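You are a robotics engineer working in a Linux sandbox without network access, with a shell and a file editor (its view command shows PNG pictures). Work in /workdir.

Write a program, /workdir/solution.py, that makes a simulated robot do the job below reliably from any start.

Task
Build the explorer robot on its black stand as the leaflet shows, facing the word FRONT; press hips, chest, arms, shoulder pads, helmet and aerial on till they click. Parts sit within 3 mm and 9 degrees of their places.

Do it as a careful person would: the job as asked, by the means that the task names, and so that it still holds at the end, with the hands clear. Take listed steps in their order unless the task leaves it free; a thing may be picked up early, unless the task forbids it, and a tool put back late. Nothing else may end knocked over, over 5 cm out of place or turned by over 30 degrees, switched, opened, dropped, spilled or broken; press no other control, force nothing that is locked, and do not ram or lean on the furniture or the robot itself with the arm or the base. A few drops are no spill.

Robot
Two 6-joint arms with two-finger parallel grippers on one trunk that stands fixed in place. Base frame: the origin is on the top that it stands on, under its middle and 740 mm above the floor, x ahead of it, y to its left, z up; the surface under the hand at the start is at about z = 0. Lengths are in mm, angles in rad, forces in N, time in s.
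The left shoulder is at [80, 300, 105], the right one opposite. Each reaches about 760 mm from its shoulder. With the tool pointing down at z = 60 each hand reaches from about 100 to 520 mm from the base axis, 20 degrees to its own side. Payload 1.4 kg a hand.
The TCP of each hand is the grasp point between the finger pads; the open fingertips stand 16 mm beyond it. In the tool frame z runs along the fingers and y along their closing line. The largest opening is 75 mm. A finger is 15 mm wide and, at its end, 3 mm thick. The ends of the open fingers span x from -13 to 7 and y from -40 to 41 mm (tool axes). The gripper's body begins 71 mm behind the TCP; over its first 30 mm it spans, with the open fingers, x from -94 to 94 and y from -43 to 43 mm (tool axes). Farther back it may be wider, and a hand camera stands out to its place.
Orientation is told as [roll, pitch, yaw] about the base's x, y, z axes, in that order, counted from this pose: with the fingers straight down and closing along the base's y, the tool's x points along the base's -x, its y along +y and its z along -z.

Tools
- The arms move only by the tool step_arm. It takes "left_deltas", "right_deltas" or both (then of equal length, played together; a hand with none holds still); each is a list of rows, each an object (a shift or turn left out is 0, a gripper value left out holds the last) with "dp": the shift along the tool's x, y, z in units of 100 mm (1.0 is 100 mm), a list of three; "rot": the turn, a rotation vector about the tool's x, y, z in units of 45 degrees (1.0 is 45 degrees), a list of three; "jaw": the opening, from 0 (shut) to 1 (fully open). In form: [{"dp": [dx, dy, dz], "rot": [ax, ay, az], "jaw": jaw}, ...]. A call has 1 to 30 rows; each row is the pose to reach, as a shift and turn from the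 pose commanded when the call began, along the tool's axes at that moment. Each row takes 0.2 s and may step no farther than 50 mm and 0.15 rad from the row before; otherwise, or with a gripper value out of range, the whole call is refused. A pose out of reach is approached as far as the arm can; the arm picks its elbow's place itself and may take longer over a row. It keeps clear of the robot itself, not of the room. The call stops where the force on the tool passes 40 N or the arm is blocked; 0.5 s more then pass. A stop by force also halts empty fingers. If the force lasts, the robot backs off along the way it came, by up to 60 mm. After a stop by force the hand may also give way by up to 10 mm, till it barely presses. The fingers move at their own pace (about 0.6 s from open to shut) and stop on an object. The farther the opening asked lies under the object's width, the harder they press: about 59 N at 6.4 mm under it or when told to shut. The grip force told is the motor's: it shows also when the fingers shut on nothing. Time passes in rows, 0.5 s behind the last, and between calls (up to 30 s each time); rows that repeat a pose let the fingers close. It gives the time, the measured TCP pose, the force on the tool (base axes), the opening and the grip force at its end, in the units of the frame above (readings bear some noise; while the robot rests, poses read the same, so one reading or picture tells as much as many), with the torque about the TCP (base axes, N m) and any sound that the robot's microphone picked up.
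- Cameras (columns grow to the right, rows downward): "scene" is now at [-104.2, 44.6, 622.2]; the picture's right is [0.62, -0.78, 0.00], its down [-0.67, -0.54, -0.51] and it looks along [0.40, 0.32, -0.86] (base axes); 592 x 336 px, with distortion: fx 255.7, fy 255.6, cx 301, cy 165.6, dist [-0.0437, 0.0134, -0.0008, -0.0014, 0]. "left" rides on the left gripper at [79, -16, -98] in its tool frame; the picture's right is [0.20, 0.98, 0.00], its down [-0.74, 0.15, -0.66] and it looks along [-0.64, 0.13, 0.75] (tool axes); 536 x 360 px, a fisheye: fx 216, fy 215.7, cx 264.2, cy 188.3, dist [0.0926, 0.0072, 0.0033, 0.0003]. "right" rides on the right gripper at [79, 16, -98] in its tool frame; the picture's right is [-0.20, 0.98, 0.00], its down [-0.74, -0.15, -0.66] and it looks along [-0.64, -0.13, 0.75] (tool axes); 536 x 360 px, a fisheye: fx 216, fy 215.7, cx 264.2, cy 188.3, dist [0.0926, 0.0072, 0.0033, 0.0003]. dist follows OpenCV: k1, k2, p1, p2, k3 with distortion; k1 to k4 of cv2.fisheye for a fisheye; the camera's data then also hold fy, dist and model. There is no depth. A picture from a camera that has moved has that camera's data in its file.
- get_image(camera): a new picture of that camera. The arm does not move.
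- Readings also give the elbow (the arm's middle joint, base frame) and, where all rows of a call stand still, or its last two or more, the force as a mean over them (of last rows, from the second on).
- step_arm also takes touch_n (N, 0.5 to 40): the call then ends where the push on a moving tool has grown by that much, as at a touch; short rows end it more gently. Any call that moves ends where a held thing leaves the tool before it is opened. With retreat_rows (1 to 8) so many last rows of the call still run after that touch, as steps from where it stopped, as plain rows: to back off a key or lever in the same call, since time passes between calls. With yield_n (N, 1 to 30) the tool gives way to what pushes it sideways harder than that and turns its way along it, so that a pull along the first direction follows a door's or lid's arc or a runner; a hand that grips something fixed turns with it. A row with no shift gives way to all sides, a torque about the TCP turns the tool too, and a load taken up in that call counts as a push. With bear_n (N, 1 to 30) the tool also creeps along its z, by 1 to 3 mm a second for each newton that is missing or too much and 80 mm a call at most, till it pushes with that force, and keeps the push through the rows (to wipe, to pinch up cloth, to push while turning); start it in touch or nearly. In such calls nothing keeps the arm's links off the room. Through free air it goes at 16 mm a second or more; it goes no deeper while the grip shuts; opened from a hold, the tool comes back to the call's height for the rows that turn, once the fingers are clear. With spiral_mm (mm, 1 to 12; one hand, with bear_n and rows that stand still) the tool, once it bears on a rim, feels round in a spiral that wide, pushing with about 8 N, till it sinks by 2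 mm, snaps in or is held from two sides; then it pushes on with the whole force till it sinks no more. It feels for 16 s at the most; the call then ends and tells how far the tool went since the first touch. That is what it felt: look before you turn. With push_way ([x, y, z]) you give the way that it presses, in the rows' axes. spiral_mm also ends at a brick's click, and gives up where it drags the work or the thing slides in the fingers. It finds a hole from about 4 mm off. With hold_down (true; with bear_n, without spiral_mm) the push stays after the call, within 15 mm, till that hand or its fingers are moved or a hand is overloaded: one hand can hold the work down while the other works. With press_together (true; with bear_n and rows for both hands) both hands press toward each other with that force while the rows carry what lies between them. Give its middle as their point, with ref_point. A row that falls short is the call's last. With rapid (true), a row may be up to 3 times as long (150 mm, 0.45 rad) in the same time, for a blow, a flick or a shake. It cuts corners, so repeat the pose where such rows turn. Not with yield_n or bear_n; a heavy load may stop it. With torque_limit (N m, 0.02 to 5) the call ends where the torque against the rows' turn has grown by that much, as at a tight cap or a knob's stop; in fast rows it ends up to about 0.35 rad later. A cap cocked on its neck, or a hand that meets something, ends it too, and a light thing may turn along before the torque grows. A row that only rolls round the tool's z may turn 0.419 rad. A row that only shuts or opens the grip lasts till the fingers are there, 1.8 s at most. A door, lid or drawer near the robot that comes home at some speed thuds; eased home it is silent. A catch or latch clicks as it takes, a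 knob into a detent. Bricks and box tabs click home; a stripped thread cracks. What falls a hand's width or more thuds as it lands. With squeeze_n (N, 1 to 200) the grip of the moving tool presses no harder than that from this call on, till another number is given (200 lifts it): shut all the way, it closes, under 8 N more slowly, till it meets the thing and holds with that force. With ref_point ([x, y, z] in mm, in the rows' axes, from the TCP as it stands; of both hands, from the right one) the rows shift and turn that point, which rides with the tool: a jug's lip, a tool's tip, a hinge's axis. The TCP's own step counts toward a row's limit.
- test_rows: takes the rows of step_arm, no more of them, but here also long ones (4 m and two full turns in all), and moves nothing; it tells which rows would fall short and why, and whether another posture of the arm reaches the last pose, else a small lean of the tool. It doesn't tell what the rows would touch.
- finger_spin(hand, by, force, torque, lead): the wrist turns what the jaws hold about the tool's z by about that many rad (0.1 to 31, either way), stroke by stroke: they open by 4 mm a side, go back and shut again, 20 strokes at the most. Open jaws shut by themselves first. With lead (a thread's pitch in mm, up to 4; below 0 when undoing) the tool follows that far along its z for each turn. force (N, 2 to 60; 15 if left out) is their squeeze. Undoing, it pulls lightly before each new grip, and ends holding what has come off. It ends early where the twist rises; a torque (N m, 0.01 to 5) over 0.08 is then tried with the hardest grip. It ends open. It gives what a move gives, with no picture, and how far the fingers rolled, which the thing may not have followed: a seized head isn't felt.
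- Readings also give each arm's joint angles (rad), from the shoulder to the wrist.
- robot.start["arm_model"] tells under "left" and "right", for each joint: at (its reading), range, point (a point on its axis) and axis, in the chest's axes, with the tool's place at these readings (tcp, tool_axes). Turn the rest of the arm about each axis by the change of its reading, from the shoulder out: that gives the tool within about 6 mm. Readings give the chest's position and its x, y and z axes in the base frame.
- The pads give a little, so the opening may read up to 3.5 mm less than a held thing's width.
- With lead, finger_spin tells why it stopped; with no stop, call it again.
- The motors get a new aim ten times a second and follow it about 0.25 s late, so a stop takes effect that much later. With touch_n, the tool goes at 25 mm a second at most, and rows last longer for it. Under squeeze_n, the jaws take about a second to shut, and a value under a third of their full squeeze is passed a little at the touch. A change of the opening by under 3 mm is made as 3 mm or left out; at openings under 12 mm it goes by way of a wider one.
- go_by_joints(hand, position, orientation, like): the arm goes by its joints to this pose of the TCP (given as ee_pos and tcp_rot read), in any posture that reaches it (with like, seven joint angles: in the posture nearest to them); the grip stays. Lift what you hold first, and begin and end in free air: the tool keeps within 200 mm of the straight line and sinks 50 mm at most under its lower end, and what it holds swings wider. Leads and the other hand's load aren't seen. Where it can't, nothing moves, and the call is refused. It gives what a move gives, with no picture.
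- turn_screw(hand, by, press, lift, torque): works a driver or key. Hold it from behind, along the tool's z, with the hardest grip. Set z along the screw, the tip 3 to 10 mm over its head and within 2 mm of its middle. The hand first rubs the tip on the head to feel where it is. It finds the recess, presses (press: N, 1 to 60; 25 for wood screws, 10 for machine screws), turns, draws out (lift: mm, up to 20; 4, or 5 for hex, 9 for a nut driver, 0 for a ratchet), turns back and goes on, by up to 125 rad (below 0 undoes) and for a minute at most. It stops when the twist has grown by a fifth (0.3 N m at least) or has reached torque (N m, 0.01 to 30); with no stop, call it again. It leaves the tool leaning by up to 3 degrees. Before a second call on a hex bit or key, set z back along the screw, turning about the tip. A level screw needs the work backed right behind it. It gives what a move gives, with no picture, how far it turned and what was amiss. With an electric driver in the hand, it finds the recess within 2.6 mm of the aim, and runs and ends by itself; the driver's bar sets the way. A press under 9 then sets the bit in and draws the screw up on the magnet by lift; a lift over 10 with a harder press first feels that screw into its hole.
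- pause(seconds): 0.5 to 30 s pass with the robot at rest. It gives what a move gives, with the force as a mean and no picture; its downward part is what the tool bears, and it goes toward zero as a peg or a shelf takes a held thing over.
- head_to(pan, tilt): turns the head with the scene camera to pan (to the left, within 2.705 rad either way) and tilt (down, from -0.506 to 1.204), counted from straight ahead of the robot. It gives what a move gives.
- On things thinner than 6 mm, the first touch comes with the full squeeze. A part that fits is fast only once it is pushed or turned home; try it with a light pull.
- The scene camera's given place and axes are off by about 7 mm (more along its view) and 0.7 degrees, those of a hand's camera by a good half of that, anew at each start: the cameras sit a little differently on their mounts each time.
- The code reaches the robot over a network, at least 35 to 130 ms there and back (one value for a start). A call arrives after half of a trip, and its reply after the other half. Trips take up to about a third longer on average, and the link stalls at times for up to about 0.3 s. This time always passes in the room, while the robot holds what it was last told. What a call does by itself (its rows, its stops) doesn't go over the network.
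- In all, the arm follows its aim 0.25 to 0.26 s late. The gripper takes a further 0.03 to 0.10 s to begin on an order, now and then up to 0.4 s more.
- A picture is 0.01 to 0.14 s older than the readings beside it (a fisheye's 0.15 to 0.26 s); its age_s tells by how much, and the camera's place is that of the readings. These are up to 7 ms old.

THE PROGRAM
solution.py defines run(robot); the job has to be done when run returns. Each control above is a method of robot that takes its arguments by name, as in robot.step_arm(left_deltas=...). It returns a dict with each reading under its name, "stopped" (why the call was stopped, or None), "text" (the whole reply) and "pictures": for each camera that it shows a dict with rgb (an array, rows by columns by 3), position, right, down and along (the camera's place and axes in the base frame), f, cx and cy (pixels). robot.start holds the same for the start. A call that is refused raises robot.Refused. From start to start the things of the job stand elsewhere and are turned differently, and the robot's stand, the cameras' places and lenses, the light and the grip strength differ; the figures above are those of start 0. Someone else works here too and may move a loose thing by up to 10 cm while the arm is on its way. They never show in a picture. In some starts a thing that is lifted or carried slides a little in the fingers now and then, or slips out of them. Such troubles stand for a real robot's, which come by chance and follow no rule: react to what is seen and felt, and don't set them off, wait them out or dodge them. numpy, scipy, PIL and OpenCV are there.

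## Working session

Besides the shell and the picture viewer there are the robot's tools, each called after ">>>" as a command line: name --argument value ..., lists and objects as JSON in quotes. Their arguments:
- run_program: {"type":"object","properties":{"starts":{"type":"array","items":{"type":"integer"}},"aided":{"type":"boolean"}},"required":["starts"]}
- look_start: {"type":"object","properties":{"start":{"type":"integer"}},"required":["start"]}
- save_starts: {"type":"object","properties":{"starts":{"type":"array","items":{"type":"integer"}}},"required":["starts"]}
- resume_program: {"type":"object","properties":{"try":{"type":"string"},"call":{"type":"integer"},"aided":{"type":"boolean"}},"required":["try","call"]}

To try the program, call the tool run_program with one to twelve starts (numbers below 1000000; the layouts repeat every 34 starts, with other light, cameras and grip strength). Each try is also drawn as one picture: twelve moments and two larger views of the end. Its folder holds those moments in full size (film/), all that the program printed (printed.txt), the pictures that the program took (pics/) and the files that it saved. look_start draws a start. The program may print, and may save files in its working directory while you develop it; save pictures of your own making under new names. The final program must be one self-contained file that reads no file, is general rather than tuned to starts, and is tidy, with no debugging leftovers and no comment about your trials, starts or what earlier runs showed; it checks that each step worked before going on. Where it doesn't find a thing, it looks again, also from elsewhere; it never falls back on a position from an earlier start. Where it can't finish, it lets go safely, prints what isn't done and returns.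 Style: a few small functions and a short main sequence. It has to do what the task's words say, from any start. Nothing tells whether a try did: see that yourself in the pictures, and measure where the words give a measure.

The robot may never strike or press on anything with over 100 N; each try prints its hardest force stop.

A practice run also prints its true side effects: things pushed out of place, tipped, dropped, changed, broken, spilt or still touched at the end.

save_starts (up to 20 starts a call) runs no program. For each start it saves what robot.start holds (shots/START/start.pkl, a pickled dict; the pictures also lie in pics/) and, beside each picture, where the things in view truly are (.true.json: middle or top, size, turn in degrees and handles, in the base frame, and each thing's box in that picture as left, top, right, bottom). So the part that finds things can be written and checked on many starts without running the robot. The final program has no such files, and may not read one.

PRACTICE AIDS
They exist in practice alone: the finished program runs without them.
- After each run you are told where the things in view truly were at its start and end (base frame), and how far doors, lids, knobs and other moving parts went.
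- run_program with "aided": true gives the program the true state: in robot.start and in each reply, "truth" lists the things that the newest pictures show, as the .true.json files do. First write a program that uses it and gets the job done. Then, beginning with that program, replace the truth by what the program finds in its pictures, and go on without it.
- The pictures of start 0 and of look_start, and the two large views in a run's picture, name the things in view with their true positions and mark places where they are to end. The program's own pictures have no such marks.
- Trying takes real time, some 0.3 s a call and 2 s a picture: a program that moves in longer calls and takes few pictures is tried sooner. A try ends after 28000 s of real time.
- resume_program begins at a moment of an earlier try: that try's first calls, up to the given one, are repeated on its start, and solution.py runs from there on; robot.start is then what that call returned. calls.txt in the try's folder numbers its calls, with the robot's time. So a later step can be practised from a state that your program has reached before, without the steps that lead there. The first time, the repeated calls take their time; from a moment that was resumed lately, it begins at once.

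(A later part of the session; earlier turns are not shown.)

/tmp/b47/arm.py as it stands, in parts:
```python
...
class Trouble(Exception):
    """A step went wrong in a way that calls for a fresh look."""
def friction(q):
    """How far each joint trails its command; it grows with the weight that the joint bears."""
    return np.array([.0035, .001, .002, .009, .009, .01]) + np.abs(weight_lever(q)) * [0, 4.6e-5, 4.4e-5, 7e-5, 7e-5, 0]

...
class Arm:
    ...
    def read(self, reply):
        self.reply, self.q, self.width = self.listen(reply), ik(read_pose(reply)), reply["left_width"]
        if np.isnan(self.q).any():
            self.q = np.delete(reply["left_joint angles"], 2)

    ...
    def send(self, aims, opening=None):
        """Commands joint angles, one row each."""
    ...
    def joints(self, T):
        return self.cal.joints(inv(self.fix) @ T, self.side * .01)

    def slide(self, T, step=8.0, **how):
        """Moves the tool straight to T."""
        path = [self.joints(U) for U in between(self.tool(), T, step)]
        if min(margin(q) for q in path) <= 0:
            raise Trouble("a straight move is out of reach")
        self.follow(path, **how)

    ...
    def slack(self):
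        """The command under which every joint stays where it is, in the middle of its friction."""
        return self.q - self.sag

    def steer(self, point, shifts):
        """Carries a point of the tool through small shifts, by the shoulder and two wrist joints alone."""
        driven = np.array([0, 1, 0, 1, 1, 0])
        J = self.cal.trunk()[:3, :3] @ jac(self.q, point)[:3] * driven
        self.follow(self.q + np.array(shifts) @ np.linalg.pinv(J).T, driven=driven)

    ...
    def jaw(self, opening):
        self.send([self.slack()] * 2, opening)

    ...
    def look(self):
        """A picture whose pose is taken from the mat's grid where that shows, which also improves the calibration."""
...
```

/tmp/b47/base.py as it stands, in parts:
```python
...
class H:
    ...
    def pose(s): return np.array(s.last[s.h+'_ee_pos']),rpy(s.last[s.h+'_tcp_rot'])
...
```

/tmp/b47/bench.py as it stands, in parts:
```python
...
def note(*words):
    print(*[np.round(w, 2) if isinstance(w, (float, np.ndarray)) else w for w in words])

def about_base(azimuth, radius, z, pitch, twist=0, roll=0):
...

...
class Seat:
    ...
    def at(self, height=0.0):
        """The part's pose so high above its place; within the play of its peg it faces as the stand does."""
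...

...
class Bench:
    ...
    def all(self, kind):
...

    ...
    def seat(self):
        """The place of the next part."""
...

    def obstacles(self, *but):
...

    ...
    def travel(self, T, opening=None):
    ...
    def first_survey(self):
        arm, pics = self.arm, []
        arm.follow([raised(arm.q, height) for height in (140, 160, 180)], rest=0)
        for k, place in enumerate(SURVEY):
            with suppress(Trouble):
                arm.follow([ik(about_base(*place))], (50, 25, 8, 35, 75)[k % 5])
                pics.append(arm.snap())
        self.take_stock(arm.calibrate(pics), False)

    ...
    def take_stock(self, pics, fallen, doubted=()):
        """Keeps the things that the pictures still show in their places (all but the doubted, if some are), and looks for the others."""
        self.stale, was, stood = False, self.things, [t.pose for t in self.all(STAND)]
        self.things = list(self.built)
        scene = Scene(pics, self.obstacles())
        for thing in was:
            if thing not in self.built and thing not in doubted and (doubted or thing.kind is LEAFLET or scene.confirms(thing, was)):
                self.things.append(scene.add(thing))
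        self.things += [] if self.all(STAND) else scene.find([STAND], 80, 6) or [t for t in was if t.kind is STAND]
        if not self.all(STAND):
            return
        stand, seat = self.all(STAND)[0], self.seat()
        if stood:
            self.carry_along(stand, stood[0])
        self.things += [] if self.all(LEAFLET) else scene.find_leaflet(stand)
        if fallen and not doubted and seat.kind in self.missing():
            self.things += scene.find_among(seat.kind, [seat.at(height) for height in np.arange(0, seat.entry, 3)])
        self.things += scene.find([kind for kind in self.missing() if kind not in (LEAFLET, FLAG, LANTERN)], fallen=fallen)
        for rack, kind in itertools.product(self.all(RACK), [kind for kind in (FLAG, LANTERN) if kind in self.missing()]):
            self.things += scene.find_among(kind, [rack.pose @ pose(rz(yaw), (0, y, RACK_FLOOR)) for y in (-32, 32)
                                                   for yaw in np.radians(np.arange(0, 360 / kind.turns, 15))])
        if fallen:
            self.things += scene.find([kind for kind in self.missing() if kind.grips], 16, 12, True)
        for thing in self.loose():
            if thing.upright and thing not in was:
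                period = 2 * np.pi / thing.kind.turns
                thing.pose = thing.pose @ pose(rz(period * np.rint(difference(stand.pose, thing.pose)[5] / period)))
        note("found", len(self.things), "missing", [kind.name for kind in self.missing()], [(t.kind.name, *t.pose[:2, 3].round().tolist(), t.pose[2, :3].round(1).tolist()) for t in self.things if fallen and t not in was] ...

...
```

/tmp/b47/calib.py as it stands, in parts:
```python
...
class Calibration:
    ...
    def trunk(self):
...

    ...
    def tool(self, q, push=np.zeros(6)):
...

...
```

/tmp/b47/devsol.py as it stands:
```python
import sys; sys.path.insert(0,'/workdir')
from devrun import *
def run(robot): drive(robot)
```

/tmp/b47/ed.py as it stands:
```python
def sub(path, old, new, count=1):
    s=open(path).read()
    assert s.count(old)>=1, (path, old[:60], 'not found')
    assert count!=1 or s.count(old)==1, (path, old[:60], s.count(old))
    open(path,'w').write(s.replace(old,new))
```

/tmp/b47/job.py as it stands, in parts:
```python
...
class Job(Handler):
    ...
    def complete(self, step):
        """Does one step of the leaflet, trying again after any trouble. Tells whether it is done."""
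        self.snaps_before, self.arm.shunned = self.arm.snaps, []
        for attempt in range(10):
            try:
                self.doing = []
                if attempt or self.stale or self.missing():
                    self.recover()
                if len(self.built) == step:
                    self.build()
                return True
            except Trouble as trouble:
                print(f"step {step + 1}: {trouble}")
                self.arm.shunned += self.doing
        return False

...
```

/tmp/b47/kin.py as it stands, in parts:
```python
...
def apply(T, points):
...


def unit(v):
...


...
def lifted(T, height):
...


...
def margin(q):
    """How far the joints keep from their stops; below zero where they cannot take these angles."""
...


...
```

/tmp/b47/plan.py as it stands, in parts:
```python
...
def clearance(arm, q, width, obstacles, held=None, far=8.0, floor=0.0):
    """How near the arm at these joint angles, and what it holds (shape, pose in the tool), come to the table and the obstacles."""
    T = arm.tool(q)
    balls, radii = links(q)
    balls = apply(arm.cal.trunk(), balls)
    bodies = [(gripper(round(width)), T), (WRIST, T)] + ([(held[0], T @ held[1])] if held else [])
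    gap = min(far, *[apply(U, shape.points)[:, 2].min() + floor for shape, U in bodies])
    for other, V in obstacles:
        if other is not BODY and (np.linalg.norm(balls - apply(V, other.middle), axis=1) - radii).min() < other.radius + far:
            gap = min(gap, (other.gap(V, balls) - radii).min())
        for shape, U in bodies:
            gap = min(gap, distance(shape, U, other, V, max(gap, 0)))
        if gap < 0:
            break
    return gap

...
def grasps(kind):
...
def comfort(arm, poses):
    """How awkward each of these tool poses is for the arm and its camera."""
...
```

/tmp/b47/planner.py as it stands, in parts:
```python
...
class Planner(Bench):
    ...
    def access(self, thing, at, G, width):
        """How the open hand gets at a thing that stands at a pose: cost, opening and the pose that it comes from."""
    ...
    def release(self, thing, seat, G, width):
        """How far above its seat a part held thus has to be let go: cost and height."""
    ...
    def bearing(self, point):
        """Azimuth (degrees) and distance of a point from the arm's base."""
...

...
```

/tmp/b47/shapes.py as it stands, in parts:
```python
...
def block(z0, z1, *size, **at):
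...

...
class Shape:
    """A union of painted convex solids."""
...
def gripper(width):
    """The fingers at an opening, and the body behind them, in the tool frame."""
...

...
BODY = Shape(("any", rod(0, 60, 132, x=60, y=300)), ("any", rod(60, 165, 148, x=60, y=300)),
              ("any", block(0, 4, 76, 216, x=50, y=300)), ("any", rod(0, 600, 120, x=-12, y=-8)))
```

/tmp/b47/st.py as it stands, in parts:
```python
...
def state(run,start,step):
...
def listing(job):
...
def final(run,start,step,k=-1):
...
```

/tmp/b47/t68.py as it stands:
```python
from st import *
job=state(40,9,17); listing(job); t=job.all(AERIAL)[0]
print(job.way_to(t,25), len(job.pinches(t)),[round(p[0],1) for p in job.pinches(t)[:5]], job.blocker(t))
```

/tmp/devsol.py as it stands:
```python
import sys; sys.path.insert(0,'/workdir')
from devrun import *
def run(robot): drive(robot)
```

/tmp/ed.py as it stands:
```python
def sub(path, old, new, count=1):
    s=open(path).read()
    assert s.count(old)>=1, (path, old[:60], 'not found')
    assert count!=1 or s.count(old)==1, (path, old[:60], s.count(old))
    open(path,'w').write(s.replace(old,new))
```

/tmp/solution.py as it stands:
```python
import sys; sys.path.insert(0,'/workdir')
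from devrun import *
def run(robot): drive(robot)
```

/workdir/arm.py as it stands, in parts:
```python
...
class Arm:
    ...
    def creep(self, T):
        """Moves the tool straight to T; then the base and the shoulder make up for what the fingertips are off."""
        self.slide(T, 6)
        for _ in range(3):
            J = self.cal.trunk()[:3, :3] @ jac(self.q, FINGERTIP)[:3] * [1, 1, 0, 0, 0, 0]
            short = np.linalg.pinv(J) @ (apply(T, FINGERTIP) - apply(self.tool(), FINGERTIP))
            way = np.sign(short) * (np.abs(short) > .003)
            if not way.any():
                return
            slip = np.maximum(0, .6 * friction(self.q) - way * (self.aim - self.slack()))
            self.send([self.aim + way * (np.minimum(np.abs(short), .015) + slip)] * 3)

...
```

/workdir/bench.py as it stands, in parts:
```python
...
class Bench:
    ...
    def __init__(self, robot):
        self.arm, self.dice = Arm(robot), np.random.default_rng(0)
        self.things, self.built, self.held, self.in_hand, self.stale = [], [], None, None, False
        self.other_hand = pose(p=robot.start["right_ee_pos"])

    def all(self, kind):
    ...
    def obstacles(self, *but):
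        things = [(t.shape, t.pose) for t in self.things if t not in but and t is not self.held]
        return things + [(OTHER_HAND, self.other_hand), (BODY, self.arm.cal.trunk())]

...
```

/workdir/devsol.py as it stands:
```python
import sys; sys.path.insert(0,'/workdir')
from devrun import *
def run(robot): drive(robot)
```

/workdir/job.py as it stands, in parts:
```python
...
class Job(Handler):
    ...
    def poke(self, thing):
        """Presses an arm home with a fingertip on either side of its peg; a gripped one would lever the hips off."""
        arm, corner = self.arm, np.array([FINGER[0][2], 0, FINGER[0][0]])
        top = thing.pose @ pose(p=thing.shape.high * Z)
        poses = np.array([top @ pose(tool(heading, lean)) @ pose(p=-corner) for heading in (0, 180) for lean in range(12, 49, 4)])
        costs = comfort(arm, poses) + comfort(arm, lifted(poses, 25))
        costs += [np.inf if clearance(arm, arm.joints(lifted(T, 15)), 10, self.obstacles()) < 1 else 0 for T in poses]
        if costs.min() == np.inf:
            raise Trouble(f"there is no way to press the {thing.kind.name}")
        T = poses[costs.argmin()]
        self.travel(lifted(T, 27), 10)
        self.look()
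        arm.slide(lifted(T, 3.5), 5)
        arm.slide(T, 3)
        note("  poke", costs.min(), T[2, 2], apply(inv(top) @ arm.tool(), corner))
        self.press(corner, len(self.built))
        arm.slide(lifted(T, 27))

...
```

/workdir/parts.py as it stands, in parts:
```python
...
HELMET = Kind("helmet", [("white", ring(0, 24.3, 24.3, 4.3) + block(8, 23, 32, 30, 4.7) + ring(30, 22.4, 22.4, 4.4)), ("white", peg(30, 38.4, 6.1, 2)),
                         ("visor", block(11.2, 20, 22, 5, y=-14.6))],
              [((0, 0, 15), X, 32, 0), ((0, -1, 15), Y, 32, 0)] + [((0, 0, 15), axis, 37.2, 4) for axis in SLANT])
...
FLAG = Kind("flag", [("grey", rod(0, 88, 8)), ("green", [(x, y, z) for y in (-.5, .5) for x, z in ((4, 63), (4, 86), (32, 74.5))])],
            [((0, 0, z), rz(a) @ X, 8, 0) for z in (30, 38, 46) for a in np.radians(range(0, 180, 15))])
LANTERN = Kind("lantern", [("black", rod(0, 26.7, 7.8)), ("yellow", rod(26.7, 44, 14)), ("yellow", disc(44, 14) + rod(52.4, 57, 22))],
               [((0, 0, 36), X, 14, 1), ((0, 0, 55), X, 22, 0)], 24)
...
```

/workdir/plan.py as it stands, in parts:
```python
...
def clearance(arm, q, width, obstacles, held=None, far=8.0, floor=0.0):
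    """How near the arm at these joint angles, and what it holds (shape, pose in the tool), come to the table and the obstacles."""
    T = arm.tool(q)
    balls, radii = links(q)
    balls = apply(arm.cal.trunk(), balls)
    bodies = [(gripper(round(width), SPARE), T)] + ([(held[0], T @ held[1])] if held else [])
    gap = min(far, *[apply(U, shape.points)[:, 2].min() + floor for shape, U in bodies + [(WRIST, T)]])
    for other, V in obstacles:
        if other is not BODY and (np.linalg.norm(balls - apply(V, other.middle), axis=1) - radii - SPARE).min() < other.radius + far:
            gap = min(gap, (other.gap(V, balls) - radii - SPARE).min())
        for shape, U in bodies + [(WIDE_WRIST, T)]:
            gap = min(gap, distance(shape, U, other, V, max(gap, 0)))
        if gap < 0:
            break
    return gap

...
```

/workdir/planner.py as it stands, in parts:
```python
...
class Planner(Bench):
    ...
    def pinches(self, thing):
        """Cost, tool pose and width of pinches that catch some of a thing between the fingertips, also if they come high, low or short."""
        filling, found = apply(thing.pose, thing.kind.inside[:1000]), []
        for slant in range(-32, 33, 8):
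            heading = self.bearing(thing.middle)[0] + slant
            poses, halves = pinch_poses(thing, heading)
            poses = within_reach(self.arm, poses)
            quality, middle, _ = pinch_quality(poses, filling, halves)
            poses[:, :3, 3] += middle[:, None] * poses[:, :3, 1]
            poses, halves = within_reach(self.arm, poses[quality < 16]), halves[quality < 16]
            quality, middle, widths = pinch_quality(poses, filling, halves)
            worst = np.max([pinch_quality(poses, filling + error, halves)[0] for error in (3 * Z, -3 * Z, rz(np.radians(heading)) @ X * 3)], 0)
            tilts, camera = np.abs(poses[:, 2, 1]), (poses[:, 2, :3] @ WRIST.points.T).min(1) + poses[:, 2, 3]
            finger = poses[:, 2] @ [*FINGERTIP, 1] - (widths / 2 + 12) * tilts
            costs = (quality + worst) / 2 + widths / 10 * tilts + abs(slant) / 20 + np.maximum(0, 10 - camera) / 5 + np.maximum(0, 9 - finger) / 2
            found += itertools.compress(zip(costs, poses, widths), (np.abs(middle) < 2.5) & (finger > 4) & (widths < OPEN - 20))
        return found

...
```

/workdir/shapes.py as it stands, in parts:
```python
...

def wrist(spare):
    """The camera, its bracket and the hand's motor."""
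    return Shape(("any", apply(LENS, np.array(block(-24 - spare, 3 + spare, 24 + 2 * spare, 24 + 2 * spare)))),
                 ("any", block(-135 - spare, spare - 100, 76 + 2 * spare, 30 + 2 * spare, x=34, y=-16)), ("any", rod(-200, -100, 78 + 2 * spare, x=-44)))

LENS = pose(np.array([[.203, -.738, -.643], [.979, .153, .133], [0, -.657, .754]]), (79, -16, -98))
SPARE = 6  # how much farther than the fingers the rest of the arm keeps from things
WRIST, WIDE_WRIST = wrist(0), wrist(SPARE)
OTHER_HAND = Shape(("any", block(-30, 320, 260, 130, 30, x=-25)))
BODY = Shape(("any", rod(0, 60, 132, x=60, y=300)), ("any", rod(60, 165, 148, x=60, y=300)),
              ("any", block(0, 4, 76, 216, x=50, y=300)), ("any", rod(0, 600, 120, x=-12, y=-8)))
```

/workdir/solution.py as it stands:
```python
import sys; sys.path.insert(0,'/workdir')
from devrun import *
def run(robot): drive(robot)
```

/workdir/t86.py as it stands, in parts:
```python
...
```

View /workdir/v/a.png

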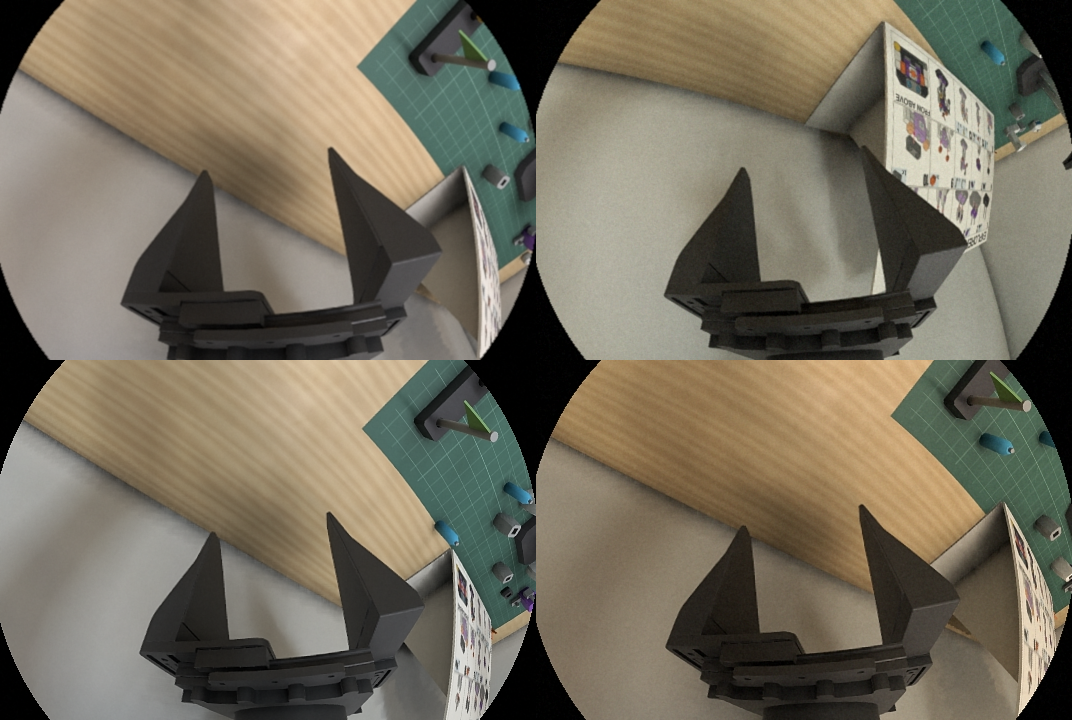

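```bash
cd /workdir && python3 - <<'E'
from ed import sub
sub('parts.py','for z in (30, 38, 46) for a','for z in (30, 38, 66, 74, 82) for a')
sub('shapes.py','''OTHER_HAND = Shape(("any", block(-30, 320, 260, 130, 30, x=-25)))\n''','')
sub('bench.py','''        self.other_hand = pose(p=robot.start["right_ee_pos"])\n''','')
sub('bench.py','[(OTHER_HAND, self.other_hand), (BODY','[(BODY')
sub('bench.py','''        arm, pics = self.arm, []
''','''        """Takes the right hand out of the way, calibrates the left arm on the mat, and finds the things."""
        arm, pics = self.arm, []
        arm.robot.step_arm(right_deltas=[{"dp": [0, -.45 * k, 0]} for k in (1, 2, 3)])
''')
E
python3 t86.py | sed 's/np.float64//g' | grep flag; cat > t87.py <<'E'
from st import *
job=state(52,13,18); arm=job.arm; t=job.all(LANTERN)[0]; t.pose=job.seat().at(); job.built.append(t); t=job.all(FLAG)[0]; seat=job.seat()
H=grasps(FLAG); G=np.array([g.G for g in H]); c0=comfort(arm,t.pose@G); c1=comfort(arm,seat.at(seat.entry)@G); seen={}
for k in np.argsort(c0+c1+[g.drawback for g in H]):
    if c0[k]+c1[k]>25: break
    rel=round(np.degrees(np.arctan2(G[k][1,2],G[k][0,2]))),int(G[k][2,3]>60); d=seen.setdefault(rel,[0,0,0,0,None])
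    d[0]+=1
    if H[k].fits:
        d[1]+=1
        if d[4] is None or d[1]<12:
            a=job.access(t,t.pose,G[k],8); r=job.release(t,seat,G[k],8); d[2]+=bool(a); d[3]+=bool(r)
            if a and r and d[4] is None: d[4]=(G[k][:3,3].round(),round(np.degrees(np.arccos(-G[k][2,2]))),c0[k].round(1),c1[k].round(1),H[k].drawback,a[0],np.round(r,1))
for rel in sorted(seen): print(rel,seen[rel])
E
python3 t87.py | sed 's/np.float64//g'
```

```text
flag cost 1.0 [ 1. -1. 85.] [-0.5 -0.9  0. ] 31 28 34 0 2.0 s self [(0.2), (4.1), 9] at seat [(8.4), (8.4)]
flag cost 0.9 [ 1. -1. 85.] [-0.5 -0.9  0. ] 31 28 34 0 0.1 s self [(0.2), (4.1), 9] at seat [(8.4), (8.4)]
flag cost 1.1 [ 1. -1. 85.] [-0.5 -0.9  0. ] 35 32 34 0 0.1 s self [(0.1), (4.0), 9] at seat [(10.3), (10.3)]
(-165, 0) [13, 0, 0, 0, None]
(75, 0) [71, 8, 8, 8, (array([-2., -6., 34.]), 56, (4.8), (2.3), (1.0), 4, array([3.8, 0. ]))]
(75, 1) [93, 0, 0, 0, None]
(90, 0) [74, 2, 2, 2, (array([  0., -10.,  36.]), 56, (4.8), (2.0), (5.0), 1, array([2.3, 0. ]))]
(90, 1) [122, 0, 0, 0, None]
(105, 0) [75, 0, 0, 0, None]
(105, 1) [129, 0, 0, 0, None]
(120, 0) [76, 0, 0, 0, None]
(120, 1) [129, 0, 0, 0, None]
(135, 0) [75, 0, 0, 0, None]
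(135, 1) [127, 0, 0, 0, None]
(150, 0) [74, 0, 0, 0, None]
(150, 1) [106, 22, 11, 10, (array([ 1., -1., 85.]), 28, (1.3), (0.0), (0.0), 0, array([0., 0.]))]
(165, 0) [49, 13, 10, 0, None]
(165, 1) [30, 29, 4, 15, None]
(180, 0) [11, 11, 9, 0, None]
```

```bash
cd /workdir && python3 - <<'E'
from ed import sub
sub('parts.py','for z in (30, 38, 66, 74, 82) for a','for z in (30, 74, 82) for a')
from st import *
job,shots,log=final(52,12,6); arm=job.arm; arm.read(log[-2][2]); listing(job)
t=job.all(HELMET)[0]; place=t.middle; azimuth,radius=job.bearing(place)
for side in (-1,1):
    poses = [arm.cal.trunk() @ about_base(azimuth + side * shift, max(radius - back, 130), place[2] + up, lean) for shift, back, up, lean in job.dice.uniform((4, 10, 20, 0), (14, 130, 140, 45), (300, 4))]
    a=[T for T in poses if margin(arm.joints(T)) > .1]; b=[T for T in a if unit(apply(inv(T @ LENS), place))[2] > .85]
    c=[T for T in b if clearance(arm, arm.joints(T), OPEN, job.obstacles(), far=26) > 25]; print(len(a),len(b),len(c),[job.way(T,OPEN) is not None for T in c[:3]])
E
```

```text
   stand [419. 239.   0.] up [ 0. -0.  1.] yaw -134 az/r -8 355
   leaflet [568.  51.  -0.] up [-0. -0.  1.] yaw -132 az/r -25 557
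   shoulder pad [179. 258.  -0.] up [-0.  0.  1.] yaw -154 az/r -15 118
   shoulder pad [245. 300.  -0.] up [-0. -0.  1.] yaw -132 az/r 3 180
   waist [448. 404.   0.] up [-0.  0.  1.] yaw -167 az/r 16 401
   tank [342.  49.   0.] up [-0.  0.  1.] yaw -135 az/r -41 366
   aerial [759. 262.   0.] up [-0.  0.  1.] yaw -111 az/r -2 695
   hips [394. 520.   0.] up [0. 0. 1.] yaw -120 az/r 34 402
   backpack [238. 112.  -0.] up [0. 0. 1.] yaw -125 az/r -46 247
   tank [262.   5.   0.] up [-0.  0.  1.] yaw -132 az/r -55 345
   rack [217. -56.   0.] up [-0.  0.  1.] yaw 45 az/r -66 376
   left arm [161.  84.  -0.] up [-0.  0.  1.] yaw -122 az/r -70 214
   right arm [606. 525.   0.] up [-0. -0.  1.] yaw -112 az/r 25 584
   chest [660. 363.   0.] up [-0.  0.  1.] yaw -142 az/r 5 605
   flag [241. -78.   4.] up [-0.1  0.   1. ] yaw -134 az/r -67 412
   lantern [194. -34.   4.] up [ 0. -0.  1.] yaw -128 az/r -68 347
   helmet [731. 488.  -0.] up [-0. -0.  1.] yaw -120 az/r 16 695
27 23 7 [True, True, True]
37 21 2 [True, True]
```

```bash
cd /workdir && python3 - <<'E'
from ed import sub
sub('job.py','''about_base(azimuth + side * shift, max(radius - back, 130), place[2] + up, lean)
                     for shift, back, up, lean in self.dice.uniform((4, 10, 20, 0), (14, 130, 140, 45), (300, 4))]''','''about_base(azimuth + side * shift, max(min(radius, 660) - back, 130), place[2] + up, lean)
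                     for shift, back, up, lean in self.dice.uniform((4, 0, 20, 0), (14, 130, 170, 45), (400, 4))]''')
sub('bench.py','''        self.stale, was, stood = False,''','''        if not pics:
            raise Trouble("there is no free place to look from")
        self.stale, was, stood = False,''')
sub('job.py','''            except Trouble as trouble:
                print(f"step {step + 1}: {trouble}")
''','''            except Exception as trouble:
                print(f"step {step + 1}: {trouble}")
                note(*[] if isinstance(trouble, Trouble) else [__import__("traceback").format_exc()])
''')
sub('arm.py','''        self.slide(T, 6)
        for _ in range(3):
''','''        self.slide(lifted(T, 4), 6)
        for _ in range(7):
''')
sub('arm.py','''            slip = np.maximum(0, .6 * friction(self.q) - way * (self.aim - self.slack()))
            self.send([self.aim + way * (np.minimum(np.abs(short), .015) + slip)] * 3)''','''            slip = np.clip(.6 * friction(self.q) - way * (self.aim - self.slack()), 0, .008)
            self.send([self.aim + way * (np.minimum(np.abs(short), .012) + slip)] * 3)''')
sub('planner.py','''            costs = (quality + worst) / 2 + widths / 10 * tilts + abs(slant) / 20 + np.maximum(0, 10 - camera) / 5 + np.maximum(0, 9 - finger) / 2
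''','''            stretch = np.maximum(0, .65 - ik(inv(self.arm.cal.trunk()) @ poses)[:, 2] + self.arm.cal.x[2])
            costs = (quality + worst) / 2 + widths / 10 * tilts + abs(slant) / 20 + np.maximum(0, 10 - camera) / 5 + np.maximum(0, 9 - finger) / 2 + 10 * stretch
''')
E
python3 t68.py; ./pr.sh 52 "^9 right" 14 "^10 " | head -30
```

```text
0 helmet r724 psi8 best 14.4 used 15.0 w 32 tip [-2. -2. 19.] y [ 0.1 -0.9 -0.4] lean 59 q3 0.50 150 0.6s 0.0s
0 aerial r700 psi37 best 4.3 used 7.7 w 5 tip [-26.   6.  20.] y [-0.5 -0.7 -0.6] lean 63 q3 0.49 1101 0.6s 0.1s
5 helmet r689 psi74 best 4.9 used 4.9 w 32 tip [ 0.  1. 11.] y [-1.  0. -0.] lean 52 q3 0.50 664 0.8s 0.0s
5 aerial r708 psi-10 best 3.0 used 3.0 w 4 tip [14. -0. 14.] y [ 0. -1. -0.] lean 52 q3 0.51 997 0.6s 0.0s
9 helmet r744 psi47 best 17.8 used 17.8 w 29 tip [-4. -5. 25.] y [-0.2 -0.8 -0.6] lean 65 q3 0.58 52 0.6s 0.0s
9 aerial r707 psi68 best 3.1 used 5.8 w 5 tip [-21.   7.  18.] y [-0.7 -0.5 -0.6] lean 61 q3 0.49 747 0.6s 0.1s
10 aerial r734 psi38 best 5.0 used 5.1 w 4 tip [13.  3. 17.] y [-0.7 -0.2  0.6] lean 57 q3 0.49 526 0.5s 0.0s
11 aerial r741 psi15 best 6.2 used 6.2 w 5 tip [13.  1. 17.] y [-0.6 -0.4  0.6] lean 58 q3 0.49 802 0.6s 0.0s
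12 aerial r697 psi66 none 1035
1 helmet r722 psi-83 best 13.2 used 13.2 w 25 tip [-8. -0. 26.] y [ 0.6 -0.6  0.6] lean 59 q3 0.64 216 0.6s 0.0s
1 aerial r688 psi69 best 1.9 used 1.9 w 5 tip [-23.  12.  15.] y [-0.6 -0.6 -0.6] lean 59 q3 0.84 1250 0.6s 0.0s
9 right arm (call 263) wall 443 cpu 81
found 23 missing [] [('aerial', 796.0, 353.0, [-0.0, -0.0, 1.0])]
 crept [3.4 -0.7 10.3]
 pinch aerial 5.73 tilt -0.71 tip z 19.86 5.8 0.0 by 126.0 miss [5.4 0.5 14.5]
 STRAYS [0 0 0 0 0 0]
found 23 missing [] [('aerial', 788.0, 345.0, [-0.0, -0.0, 1.0])]
found 23 missing [] [('aerial', 789.0, 346.0, [-0.0, -0.0, 1.0])]
 crept [1.2 -0.8 1.6]
 pinch aerial 2.73 tilt 0.64 tip z 17.52 3.7 3.8 by 126.0 miss [1.7 0 1.6]
 carried 3.6 14.6 [1.5 -3 -0.2]
found 23 missing [] [('aerial', 666.0, 368.0, [-0.0, 0.0, 1.0])]
 plan 6.5 w 16 lean 44.0
 seen aerial 0.22 [0.4 1.4 0 0 0 0.6]
 gripped -0.9 share 0.29 in hand [-3.2 0.2 3 -0.5 -0.1 -0.4]
 H 0.33 63.6
 seen aerial 0.31 [2.1 1.4 0 0 0 -0.6]
 plan 4.3 w 18 lean 36.0
 seen right arm 0.22 [0.2 0.1 0 0 0 0.3]
 gripped -1.0 share 0.25 in hand [-1.3 0.7 -0.8 0.7 -0.2 0.8]
 H 0.3 198.7
 S 0.24 322.6 [-0.5 -0.3 0.2] at [0.6 -2 14.9] rot [-0.7 2.2 -0.1]
 H 0.33 139.0
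 S 0.25 379.3 [-0.1 -0.3 0.1] at [0.6 -3 3.3] rot [-0.5 2.8 0.2]
 engaged [-1.1 -1.2 -8.1] [-2.7 -2.3 -11.2] [-2.5 -0.4 2.6]
 H 0.29 48.7
 S 0.27 417.7 [0 0.2 0.1] at [-0.9 -0.8 -10.5] rot [-2.7 1.2 0.1]
 down [0.7 0.2 1.5] [1.4 -0.2 1] rot [-0.1 0.8 0.1]
 mounted 0.29 [0 0 -2.3 -0.2 -0.1 -1.9]
 poke 1.31 -0.77 [1.4 -2.8 9.4]
step 10: stopped in row 2 (left hand): the arm was blocked (hand on something outside); the commanded pose is now the measured one
```

```bash
cd /workdir && grep -h -A1 " poke" runs/04[89]*/printed.txt runs/05*/printed.txt | grep -v "^--" | cut -c1-110 | paste - - | head -30; grep -h "engaged" runs/05*/printed.txt | sed 's/[][]/ /g' | awk '{n++; a+=$2;b+=$3; aa+=$2*$2; bb+=$3*$3} END {print n,a/n,b/n,sqrt(aa/n-a*a/n/n),sqrt(bb/n-b*b/n/n)}'
```

```text
  poke 1.09 -0.77 [0.35 0.68 1.65]	  press 24 [ 5.   4.3 16.7] 3 0
  poke 2.81 -0.72 [0.49 0.09 1.89]	  press 37 [-9.3 -8.6 27. ] 4 0
  poke 1.31 -0.77 [ 1.44 -2.84  9.37]	step 10: stopped in row 2 (left hand): the arm was blocked (hand on something outside); the commanded pose is 
  poke 5.07 -0.67 [-2.26  0.15  1.28]	  press 28 [ 7.3  6.1 21. ] 3 0
  poke 10.79 -0.67 [0.59 0.71 1.65]	  press 28 [-6.1 -4.  20.9] 4 0
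102 -0.443137 0.273431 1.01746 1.01276
```

```bash
cd /workdir && python3 - <<'E'
from ed import sub
sub('job.py','''        self.travel(lifted(T, 27), 10)
        self.look()
        arm.slide(lifted(T, 3.5), 5)
        arm.slide(T, 3)
        note("  poke", costs.min(), T[2, 2], apply(inv(top) @ arm.tool(), corner))
''','''        self.travel(lifted(T, 27), 16)
        self.look()
        arm.slide(lifted(T, 5), 5)
        for height, opening in (4, 16), (0, 10):
            arm.steer(corner, np.linspace(0, top[:3, 3] + height * Z - apply(arm.tool(), corner), 4)[1:])
            note("  poke", costs.min(), T[2, 2], apply(inv(top) @ arm.tool(), corner))
            if height:
                arm.jaw(10)
        if np.linalg.norm(apply(inv(top) @ arm.tool(), corner)) > 5:
            raise Trouble(f"the fingertips miss the {thing.kind.name}")
''')
sub('job.py','''        for height, opening in (4, 16), (0, 10):
            arm.steer(corner, np.linspace(0, top[:3, 3] + height * Z - apply(arm.tool(), corner), 4)[1:])
            note("  poke", costs.min(), T[2, 2], apply(inv(top) @ arm.tool(), corner))
            if height:
                arm.jaw(10)
        if np.linalg.norm(apply(inv(top) @ arm.tool(), corner)) > 5:
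''','''        short = lambda: top[:3, 3] - apply(arm.tool(), corner)
        arm.steer(corner, np.linspace(0, short() + 4 * Z, 4)[1:])
        note("  poke", costs.min(), T[2, 2], apply(inv(top) @ arm.tool(), corner))
        arm.jaw(10)
        arm.steer(corner, np.linspace(0, short() - Z, 4)[1:])
        note("  poke", apply(inv(top) @ arm.tool(), corner))
        if np.linalg.norm(short()) > 5:
''')
sub('job.py','arm.joints(lifted(T, 15)), 10, self.obstacles()) < 1','arm.joints(lifted(T, 15)), 16, self.obstacles()) < 1')
sub('plan.py','''    bodies = [(gripper(round(width), SPARE), T)] + ([(held[0], T @ held[1])] if held else [])
    gap = min(far, *[apply(U, shape.points)[:, 2].min() + floor for shape, U in bodies + [(WRIST, T)]])
    for other, V in obstacles:
        if other is not BODY and (np.linalg.norm(balls - apply(V, other.middle), axis=1) - radii - SPARE).min() < other.radius + far:
            gap = min(gap, (other.gap(V, balls) - radii - SPARE).min())
        for shape, U in bodies + [(WIDE_WRIST, T)]:
''','''    bodies = lambda spare: [(gripper(round(width), spare), T), (wrist(spare), T)] + ([(held[0], T @ held[1])] if held else [])
    gap = min(far, *[apply(U, shape.points)[:, 2].min() + floor for shape, U in bodies(0)])
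    for other, V in obstacles:
        spare = 6 if V[2, 3] > 30 and other is not LEAFLET.shape and other.solids[0][0] != "any" and V[2, 2] > .97 else 0
        if other is not BODY and (np.linalg.norm(balls - apply(V, other.middle), axis=1) - radii).min() < other.radius + far + spare:
            gap = min(gap, (other.gap(V, balls) - radii).min() - spare)
        for shape, U in bodies(spare):
''')
sub('plan.py','spare = 6 if V[2, 3] > 30 and other is not LEAFLET.shape and other.solids[0][0] != "any" and V[2, 2] > .97 else 0','spare = 6 if V[2, 3] > 70 else 0')
sub('plan.py','''come to the table and the obstacles."""''','''come to the table and the obstacles.

    From parts that are high up on the figure, all but the fingers have to keep some millimetres more."""''')
sub('shapes.py','''SPARE = 6  # how much farther than the fingers the rest of the arm keeps from things
WRIST, WIDE_WRIST = wrist(0), wrist(SPARE)''','WRIST = wrist(0)')
sub('shapes.py','def wrist(spare):','@lru_cache(2)\ndef wrist(spare):')
E
grep -n "def trunk" -A6 calib.py; python3 t68.py | grep "^12"; (timeout 550 python3 t10.py 0 1 2 3 > /tmp/d0.txt &) ; timeout 550 python3 t10.py 4 5 6 7 > /tmp/d1.txt; sleep 15; cat /tmp/d0.txt /tmp/d1.txt | grep -v "   [0-9] " | cut -c1-120
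```

```text
20:    def trunk(self):
21-        return shifted(np.eye(4), self.x[18:24])
22-
23-    def mount(self):
24-        return shifted(self.mount0, self.x[24:])
25-
26-    def tool(self, q, push=np.zeros(6)):
12 aerial r697 psi66 best 2.2 used 11.5 w 4 tip [-20.   4.  21.] y [-0.8 -0.3 -0.6] lean 65 q3 0.51 1035 0.6s 0.4s
start 0
   10 move left arm [413. 587.] up [0. 0. 1.] cost 3.5 w 35 lean 12 12
   11 shoulder pad cost 9.7 w 28 lean 36 at [ 2. -0. 18.] rel 0 yaw 42
   12 move shoulder pad [284. 490.] up [0. 0. 1.] cost 2.5 w 20 lean 20 20
   17 aerial cost 15.3 w 47.8 lean 40 at [-0. -5. 31.] rel 0 yaw -48
  t 53
start 1
   10 move left arm [353. 550.] up [0. 0. 1.] cost 0.6 w 18 lean 28 28
   11 move shoulder pad [423. 490.] up [0. 0. 1.] cost 4.9 w 20 lean 28 28
   12 move shoulder pad [280. 513.] up [0. 0. 1.] cost 8.6 w 20 lean -8 -8
   17 aerial cost 9.6 w 16 lean 48 at [ 6. -0. 20.] rel 0 yaw 46
  t 52
start 2
   10 move left arm [483. 412.] up [0. 0. 1.] cost 2.6 w 18 lean 16 16
   12 shoulder pad cost 8.3 w 28 lean 40 at [ 2. -0. 18.] rel 0 yaw 43
   17 aerial cost 9.2 w 16 lean 48 at [ 6. -0. 20.] rel 0 yaw 43
  t 41
start 3
   10 move left arm [478. 502.] up [0. 0. 1.] cost 1.9 w 35 lean 20 20
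   12 shoulder pad cost 10.1 w 28 lean 40 at [ 5. -0. 18.] rel 0 yaw 47
   17 aerial cost 9.7 w 16 lean 48 at [ 6. -0. 20.] rel 0 yaw 47
  t 39
start 4
   10 move left arm [475. 502.] up [0. 0. 1.] cost 1.1 w 35 lean 28 28
   12 move shoulder pad [330. 303.] up [0. 0. 1.] cost 8.1 w 20 lean 40 40
   17 aerial cost 8.8 w 16 lean 44 at [ 6. -0. 20.] rel 0 yaw 47
  t 60
start 5
   10 move left arm [337. 312.] up [0. 0. 1.] cost 0.7 w 35 lean 28 28
   10 left arm cost 9.0 w 18 lean 52 at [25.  0. 67.] rel 0 yaw 43
   12 move shoulder pad [279. 314.] up [0. 0. 1.] cost 10.9 w 28 lean -8 -8
   12 shoulder pad cost 9.8 w 28 lean 48 at [ 6. -0. 17.] rel 0 yaw 43
   17 aerial cost 11.2 w 16 lean 52 at [ 6. -0. 19.] rel 0 yaw 43
  t 37
start 6
   10 move left arm [350. 381.] up [0. 0. 1.] cost 1.3 w 18 lean 20 20
   17 aerial cost 8.3 w 16 lean 44 at [ 6. -0. 20.] rel 0 yaw 44
  t 38
start 7
   10 move left arm [514. 424.] up [0. 0. 1.] cost 1.1 w 18 lean 20 20
   12 move shoulder pad [497. 441.] up [0. 0. 1.] cost 2.0 w 20 lean 28 28
   13 backpack cost 8.2 w 59 lean 28 at [ 0.  5. 19.] rel 4 yaw -46
   17 aerial cost 9.8 w 16 lean 48 at [ 6. -0. 20.] rel 0 yaw 44
  t 49
```

```bash
cd /workdir && cp devsol.py solution.py && python3 -c "import job"
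```

```text
(no output)
```

>>> run_program --starts '[15,16,17,18]' --aided true

```text
start 15: the program ran to its end; ended at 1850 s after 793 calls; force stops 0; side effects: none; picture: runs/053_start15/film.png
truly, at the start (base frame, mm): purple boot middle [337.0, 417.0, 8.0], turned -167.0 degrees; white shin middle [521.0, 324.0, 22.0], turned -147.0 degrees; grey thigh middle [499.0, 184.0, 18.0], turned -161.0 degrees; purple boot middle [233.0, 310.0, 8.0], turned -161.0 degrees; white shin middle [346.0, 161.0, 22.0], turned -165.0 degrees; grey thigh middle [384.0, 112.0, 18.0], turned -96.0 degrees; black waist middle [595.0, 285.0, 8.0], turned -126.0 degrees; blue air tank middle [388.0, -11.0, 23.0], turned -160.0 degrees; blue air tank middle [329.0, 98.0, 23.0], turned -128.0 degrees; grey backpack middle [228.0, 120.0, 11.0], turned -136.0 degrees; flag middle [236.0, -78.0, 47.0], turned -135.0 degrees; yellow lantern middle [202.0, -21.0, 33.0], turned -135.0 degrees; white hip block middle [418.0, 534.0, 25.0], turned -122.0 degrees; purple chest middle [634.0, 376.0, 29.0], turned -136.0 degrees; white arm middle [585.0, 568.0, 38.0], turned -146.0 degrees; white arm middle [175.0, 63.0, 38.0], turned -150.0 degrees
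truly, at the end (base frame, mm): purple boot middle [411.0, 239.0, 24.0], turned -134.0 degrees; white shin middle [445.0, 263.0, 54.0], turned -135.0 degrees; grey thigh middle [416.0, 232.0, 94.0], turned 135.0 degrees; purple boot middle [440.0, 268.0, 24.0], turned -135.0 degrees; white shin middle [416.0, 234.0, 54.0], turned -134.0 degrees; grey thigh middle [446.0, 262.0, 94.0], turned -135.0 degrees; black waist middle [431.0, 248.0, 140.0], turned -136.0 degrees; blue air tank middle [472.0, -25.0, 8.0], turned 22.0 degrees; blue air tank middle [329.0, 98.0, 23.0], turned -128.0 degrees; grey backpack middle [387.0, -24.0, 11.0], turned -92.0 degrees; flag middle [236.0, -78.0, 47.0], turned -135.0 degrees; yellow lantern middle [202.0, -21.0, 33.0], turned -135.0 degrees; white hip block middle [430.0, 249.0, 137.0], turned -136.0 degrees; purple chest middle [439.0, 239.0, 178.0], turned -137.0 degrees; white arm middle [453.0, 297.0, 154.0], turned -137.0 degrees; white arm middle [380.0, 230.0, 154.0], turned -137.0 degrees
nded pose is now the measured one

found 23 missing [] []
  plan 3.8418689 w 59 lean 15.92
step 14: a pose was out of reach

  STRAYS [0.04 0.03 0.   0.   0.06 0.  ]
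found 23 missing [] []
  plan 6.249321 w 59 lean 35.92
step 14: a pose was out of reach

found 23 missing [] []
  plan 8.196118 w 59 lean 15.88
step 14: a pose was out of reach

found 23 missing [] []
  plan 10.518931 w 59 lean 35.75
step 14: a pose was out of reach

found 23 missing [] []
  plan 13.586515 w 59 lean 19.38
step 14: stopped in row 29 (left hand): the arm was blocked (arm near the other arm); the commanded pose is now the measured one

  STRAYS [-0.02  0.02 -0.01 -0.   -0.05 -0.01]
found 23 missing [] []
  plan 13.731112 w 59 lean 47.6
step 14: a pose was out of reach

found 23 missing [] []
  plan 16.24943 w 59 lean 16.2
step 14: a pose was out of reach

found 23 missing [] []
  plan 17.535614 w 59 lean 36.63
step 14: a pose was out of reach

not mounted: backpack, tank, tank, helmet, aerial, lantern, flag

start 16: the simulator could not run this start; take another

start 17: the program ran to its end; ended at 1936 s after 838 calls; force stops 0; side effects: none; picture: runs/053_start17/film.png
truly, at the start (base frame, mm): purple boot middle [400.0, 396.0, 8.0], turned -157.0 degrees; white shin middle [537.0, 348.0, 22.0], turned -117.0 degrees; grey thigh middle [507.0, 212.0, 18.0], turned -137.0 degrees; purple boot middle [232.0, 242.0, 8.0], turned -125.0 degrees; white shin middle [366.0, 169.0, 22.0], turned -134.0 degrees; grey thigh middle [451.0, 136.0, 18.0], turned -104.0 degrees; black waist middle [583.0, 293.0, 8.0], turned -165.0 degrees; blue air tank middle [386.0, 90.0, 23.0], turned -159.0 degrees; blue air tank middle [298.0, 64.0, 23.0], turned -171.0 degrees; grey backpack middle [218.0, 106.0, 11.0], turned -117.0 degrees; flag middle [236.0, -78.0, 47.0], turned -135.0 degrees; yellow lantern middle [202.0,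 -21.0, 33.0], turned -135.0 degrees; white hip block middle [453.0, 500.0, 25.0], turned -140.0 degrees; purple chest middle [648.0, 371.0, 29.0], turned -132.0 degrees; white arm middle [581.0, 561.0, 38.0], turned -128.0 degrees; white arm middle [116.0, 119.0, 38.0], turned -145.0 degrees
truly, at the end (base frame, mm): purple boot middle [441.0, 268.0, 24.0], turned -135.0 degrees; white shin middle [415.0, 233.0, 54.0], turned -135.0 degrees; purple boot middle [411.0, 239.0, 24.0], turned -135.0 degrees; white shin middle [446.0, 263.0, 54.0], turned -135.0 degrees; grey thigh middle [446.0, 262.0, 94.0], turned -135.0 degrees; blue air tank middle [386.0, 90.0, 23.0], turned -159.0 degrees; blue air tank middle [310.0, 38.0, 8.0], turned -155.0 degrees; grey backpack middle [353.0, 86.0, 11.0], turned 132.0 degrees; flag middle [236.0, -78.0, 47.0], turned -135.0 degrees; yellow lantern middle [202.0, -21.0, 33.0], turned -135.0 degrees; white hip block middle [430.0, 249.0, 137.0], turned -135.0 degrees; purple chest middle [440.0, 239.0, 178.0], turned -135.0 degrees; white arm middle [451.0, 298.0, 154.0], turned -135.0 degrees; white arm middle [381.0, 227.0, 154.0], turned -132.0 degrees; orange shoulder pad middle [459.0, 275.0, 200.0], turned -136.0 degrees; orange shoulder pad middle [404.0, 220.0, 200.0], turned 44.0 degrees
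-0.0, -1.0, -0.0]), ('tank', 297.0, 57.0, [-0.8, 0.6, 0.0])]
  plan 2.0050867 w 59 lean 25.63
step 14: a pose was out of reach

found 23 missing [] []
  plan 4.675707 w 59 lean 33.26
step 14: a pose was out of reach

found 23 missing [] []
  plan 5.9313426 w 59 lean 13.3
step 14: a pose was out of reach

  STRAYS [ 0.02 -0.   -0.01  0.04  0.04  0.02]
found 23 missing [] []
  plan 8.525481 w 59 lean 37.33
step 14: a pose was out of reach

found 23 missing [] []
  plan 10.101749 w 59 lean 16.58
step 14: a pose was out of reach

  STRAYS [ 0.05  0.07 -0.05  0.02  0.04 -0.01]
found 23 missing [] []
  plan 13.10524 w 59 lean 44.21
step 14: a pose was out of reach

found 23 missing [] []
  plan 13.815788 w 59 lean 15.7
step 14: a pose was out of reach

found 23 missing [] []
  plan 16.398325 w 59 lean 31.64
step 14: a pose was out of reach

found 23 missing [] []
  plan 18.6396 w 59 lean 15.4
step 14: a pose was out of reach

not mounted: backpack, tank, tank, helmet, aerial, lantern, flag

start 18: the program ran to its end; ended at 1540 s after 694 calls; force stops 0; side effects: none; picture: runs/053_start18/film.png
truly, at the start (base frame, mm): purple boot middle [368.0, 403.0, 8.0], turned -159.0 degrees; white shin middle [551.0, 240.0, 22.0], turned -135.0 degrees; grey thigh middle [467.0, 376.0, 18.0], turned -121.0 degrees; purple boot middle [263.0, 314.0, 8.0], turned -146.0 degrees; white shin middle [332.0, 332.0, 22.0], turned -123.0 degrees; grey thigh middle [432.0, 121.0, 18.0], turned -143.0 degrees; black waist middle [561.0, 448.0, 8.0], turned -128.0 degrees; blue air tank middle [294.0, 68.0, 23.0], turned -133.0 degrees; blue air tank middle [293.0, -29.0, 23.0], turned -108.0 degrees; grey backpack middle [269.0, 117.0, 11.0], turned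 -116.0 degrees; flag middle [236.0, -78.0, 47.0], turned -135.0 degrees; yellow lantern middle [202.0, -21.0, 33.0], turned -135.0 degrees; white hip block middle [482.0, 488.0, 25.0], turned -158.0 degrees; purple chest middle [645.0, 365.0, 29.0], turned -141.0 degrees; white arm middle [525.0, 590.0, 38.0], turned -131.0 degrees; white arm middle [84.0, 153.0, 38.0], turned -171.0 degrees
truly, at the end (base frame, mm): purple boot middle [440.0, 268.0, 24.0], turned -135.0 degrees; white shin middle [445.0, 264.0, 54.0], turned -135.0 degrees; grey thigh middle [416.0, 233.0, 94.0], turned -135.0 degrees; purple boot middle [411.0, 238.0, 24.0], turned -135.0 degrees; white shin middle [415.0, 234.0, 54.0], turned -134.0 degrees; grey thigh middle [446.0, 262.0, 94.0], turned -135.0 degrees; black waist middle [432.0, 248.0, 140.0], turned -135.0 degrees; blue air tank middle [440.0, 213.0, 190.0], turned -112.0 degrees; blue air tank middle [467.0, 237.0, 190.0], turned -109.0 degrees; grey backpack middle [454.0, 224.0, 172.0], turned -138.0 degrees; flag middle [426.0, 318.0, 164.0], turned -177.0 degrees; yellow lantern middle [359.0, 238.0, 149.0], turned -88.0 degrees; white hip block middle [430.0, 249.0, 137.0], turned -136.0 degrees; purple chest middle [439.0, 239.0, 178.0], turned -136.0 degrees; white arm middle [452.0, 297.0, 154.0], turned -136.0 degrees; white arm middle [381.0, 228.0, 154.0], turned -135.0 degrees
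0.22]
  engaged [-0.78  0.28 -5.71] [ -0.45  -0.27 -14.08] [-2.2 -1.3  0.5]
  H 0.28 82.1
  S 0.19 152.9 [ 0.12 -0.1   0.16] at [  0.45   0.02 -14.19] rot [-3.51 -3.63 -0.15]
  down [0.95 0.11 0.92] [ 0.9 -0.8  1.7] rot [ 0.01 -0.44  0.1 ]
  mounted 0.39 [-0.01 -0.19  0.99  0.04 -0.01  3.17]
19 flag (call 674) wall 1137 cpu 229
  plan 1.2649559 w 8 lean 30.96
  seen flag 0.11 [ 0.3  -0.5   0.01 -0.   -0.47  0.96]
  gripped -1.1 share 0.1 in hand [-4.52 -0.22 -0.81  1.18  0.57  1.32]
  H 0.23 104.1
  S 0.33 138.8 [-0.22  0.28  0.65] at [-0.19 -2.5  18.13] rot [-0.93 -0.26  0.32]
  H 0.21 99.1
  S 0.31 133.9 [-0.12  0.   -0.13] at [ 1.61 -2.57  5.07] rot [-0.4  -0.02  0.21]
  engaged [ 0.17  0.04 -8.55] [  0.08  -0.63 -17.06] [-0.8  0.4  0.7]
  H 0.15 82.1
  S 0.28 125.7 [-0.02 -0.11 -0.87] at [  0.93  -1.18 -17.19] rot [-2.71 -2.74  0.16]
  down [ 0.67 -1.89 -1.19] [ 1.7 -0.1  1.2] rot [-0.28 -0.17  0.18]
  mounted 0.15 [-0.19  0.39 -2.29 -0.29 -0.15 -0.15]
the explorer robot is built
```

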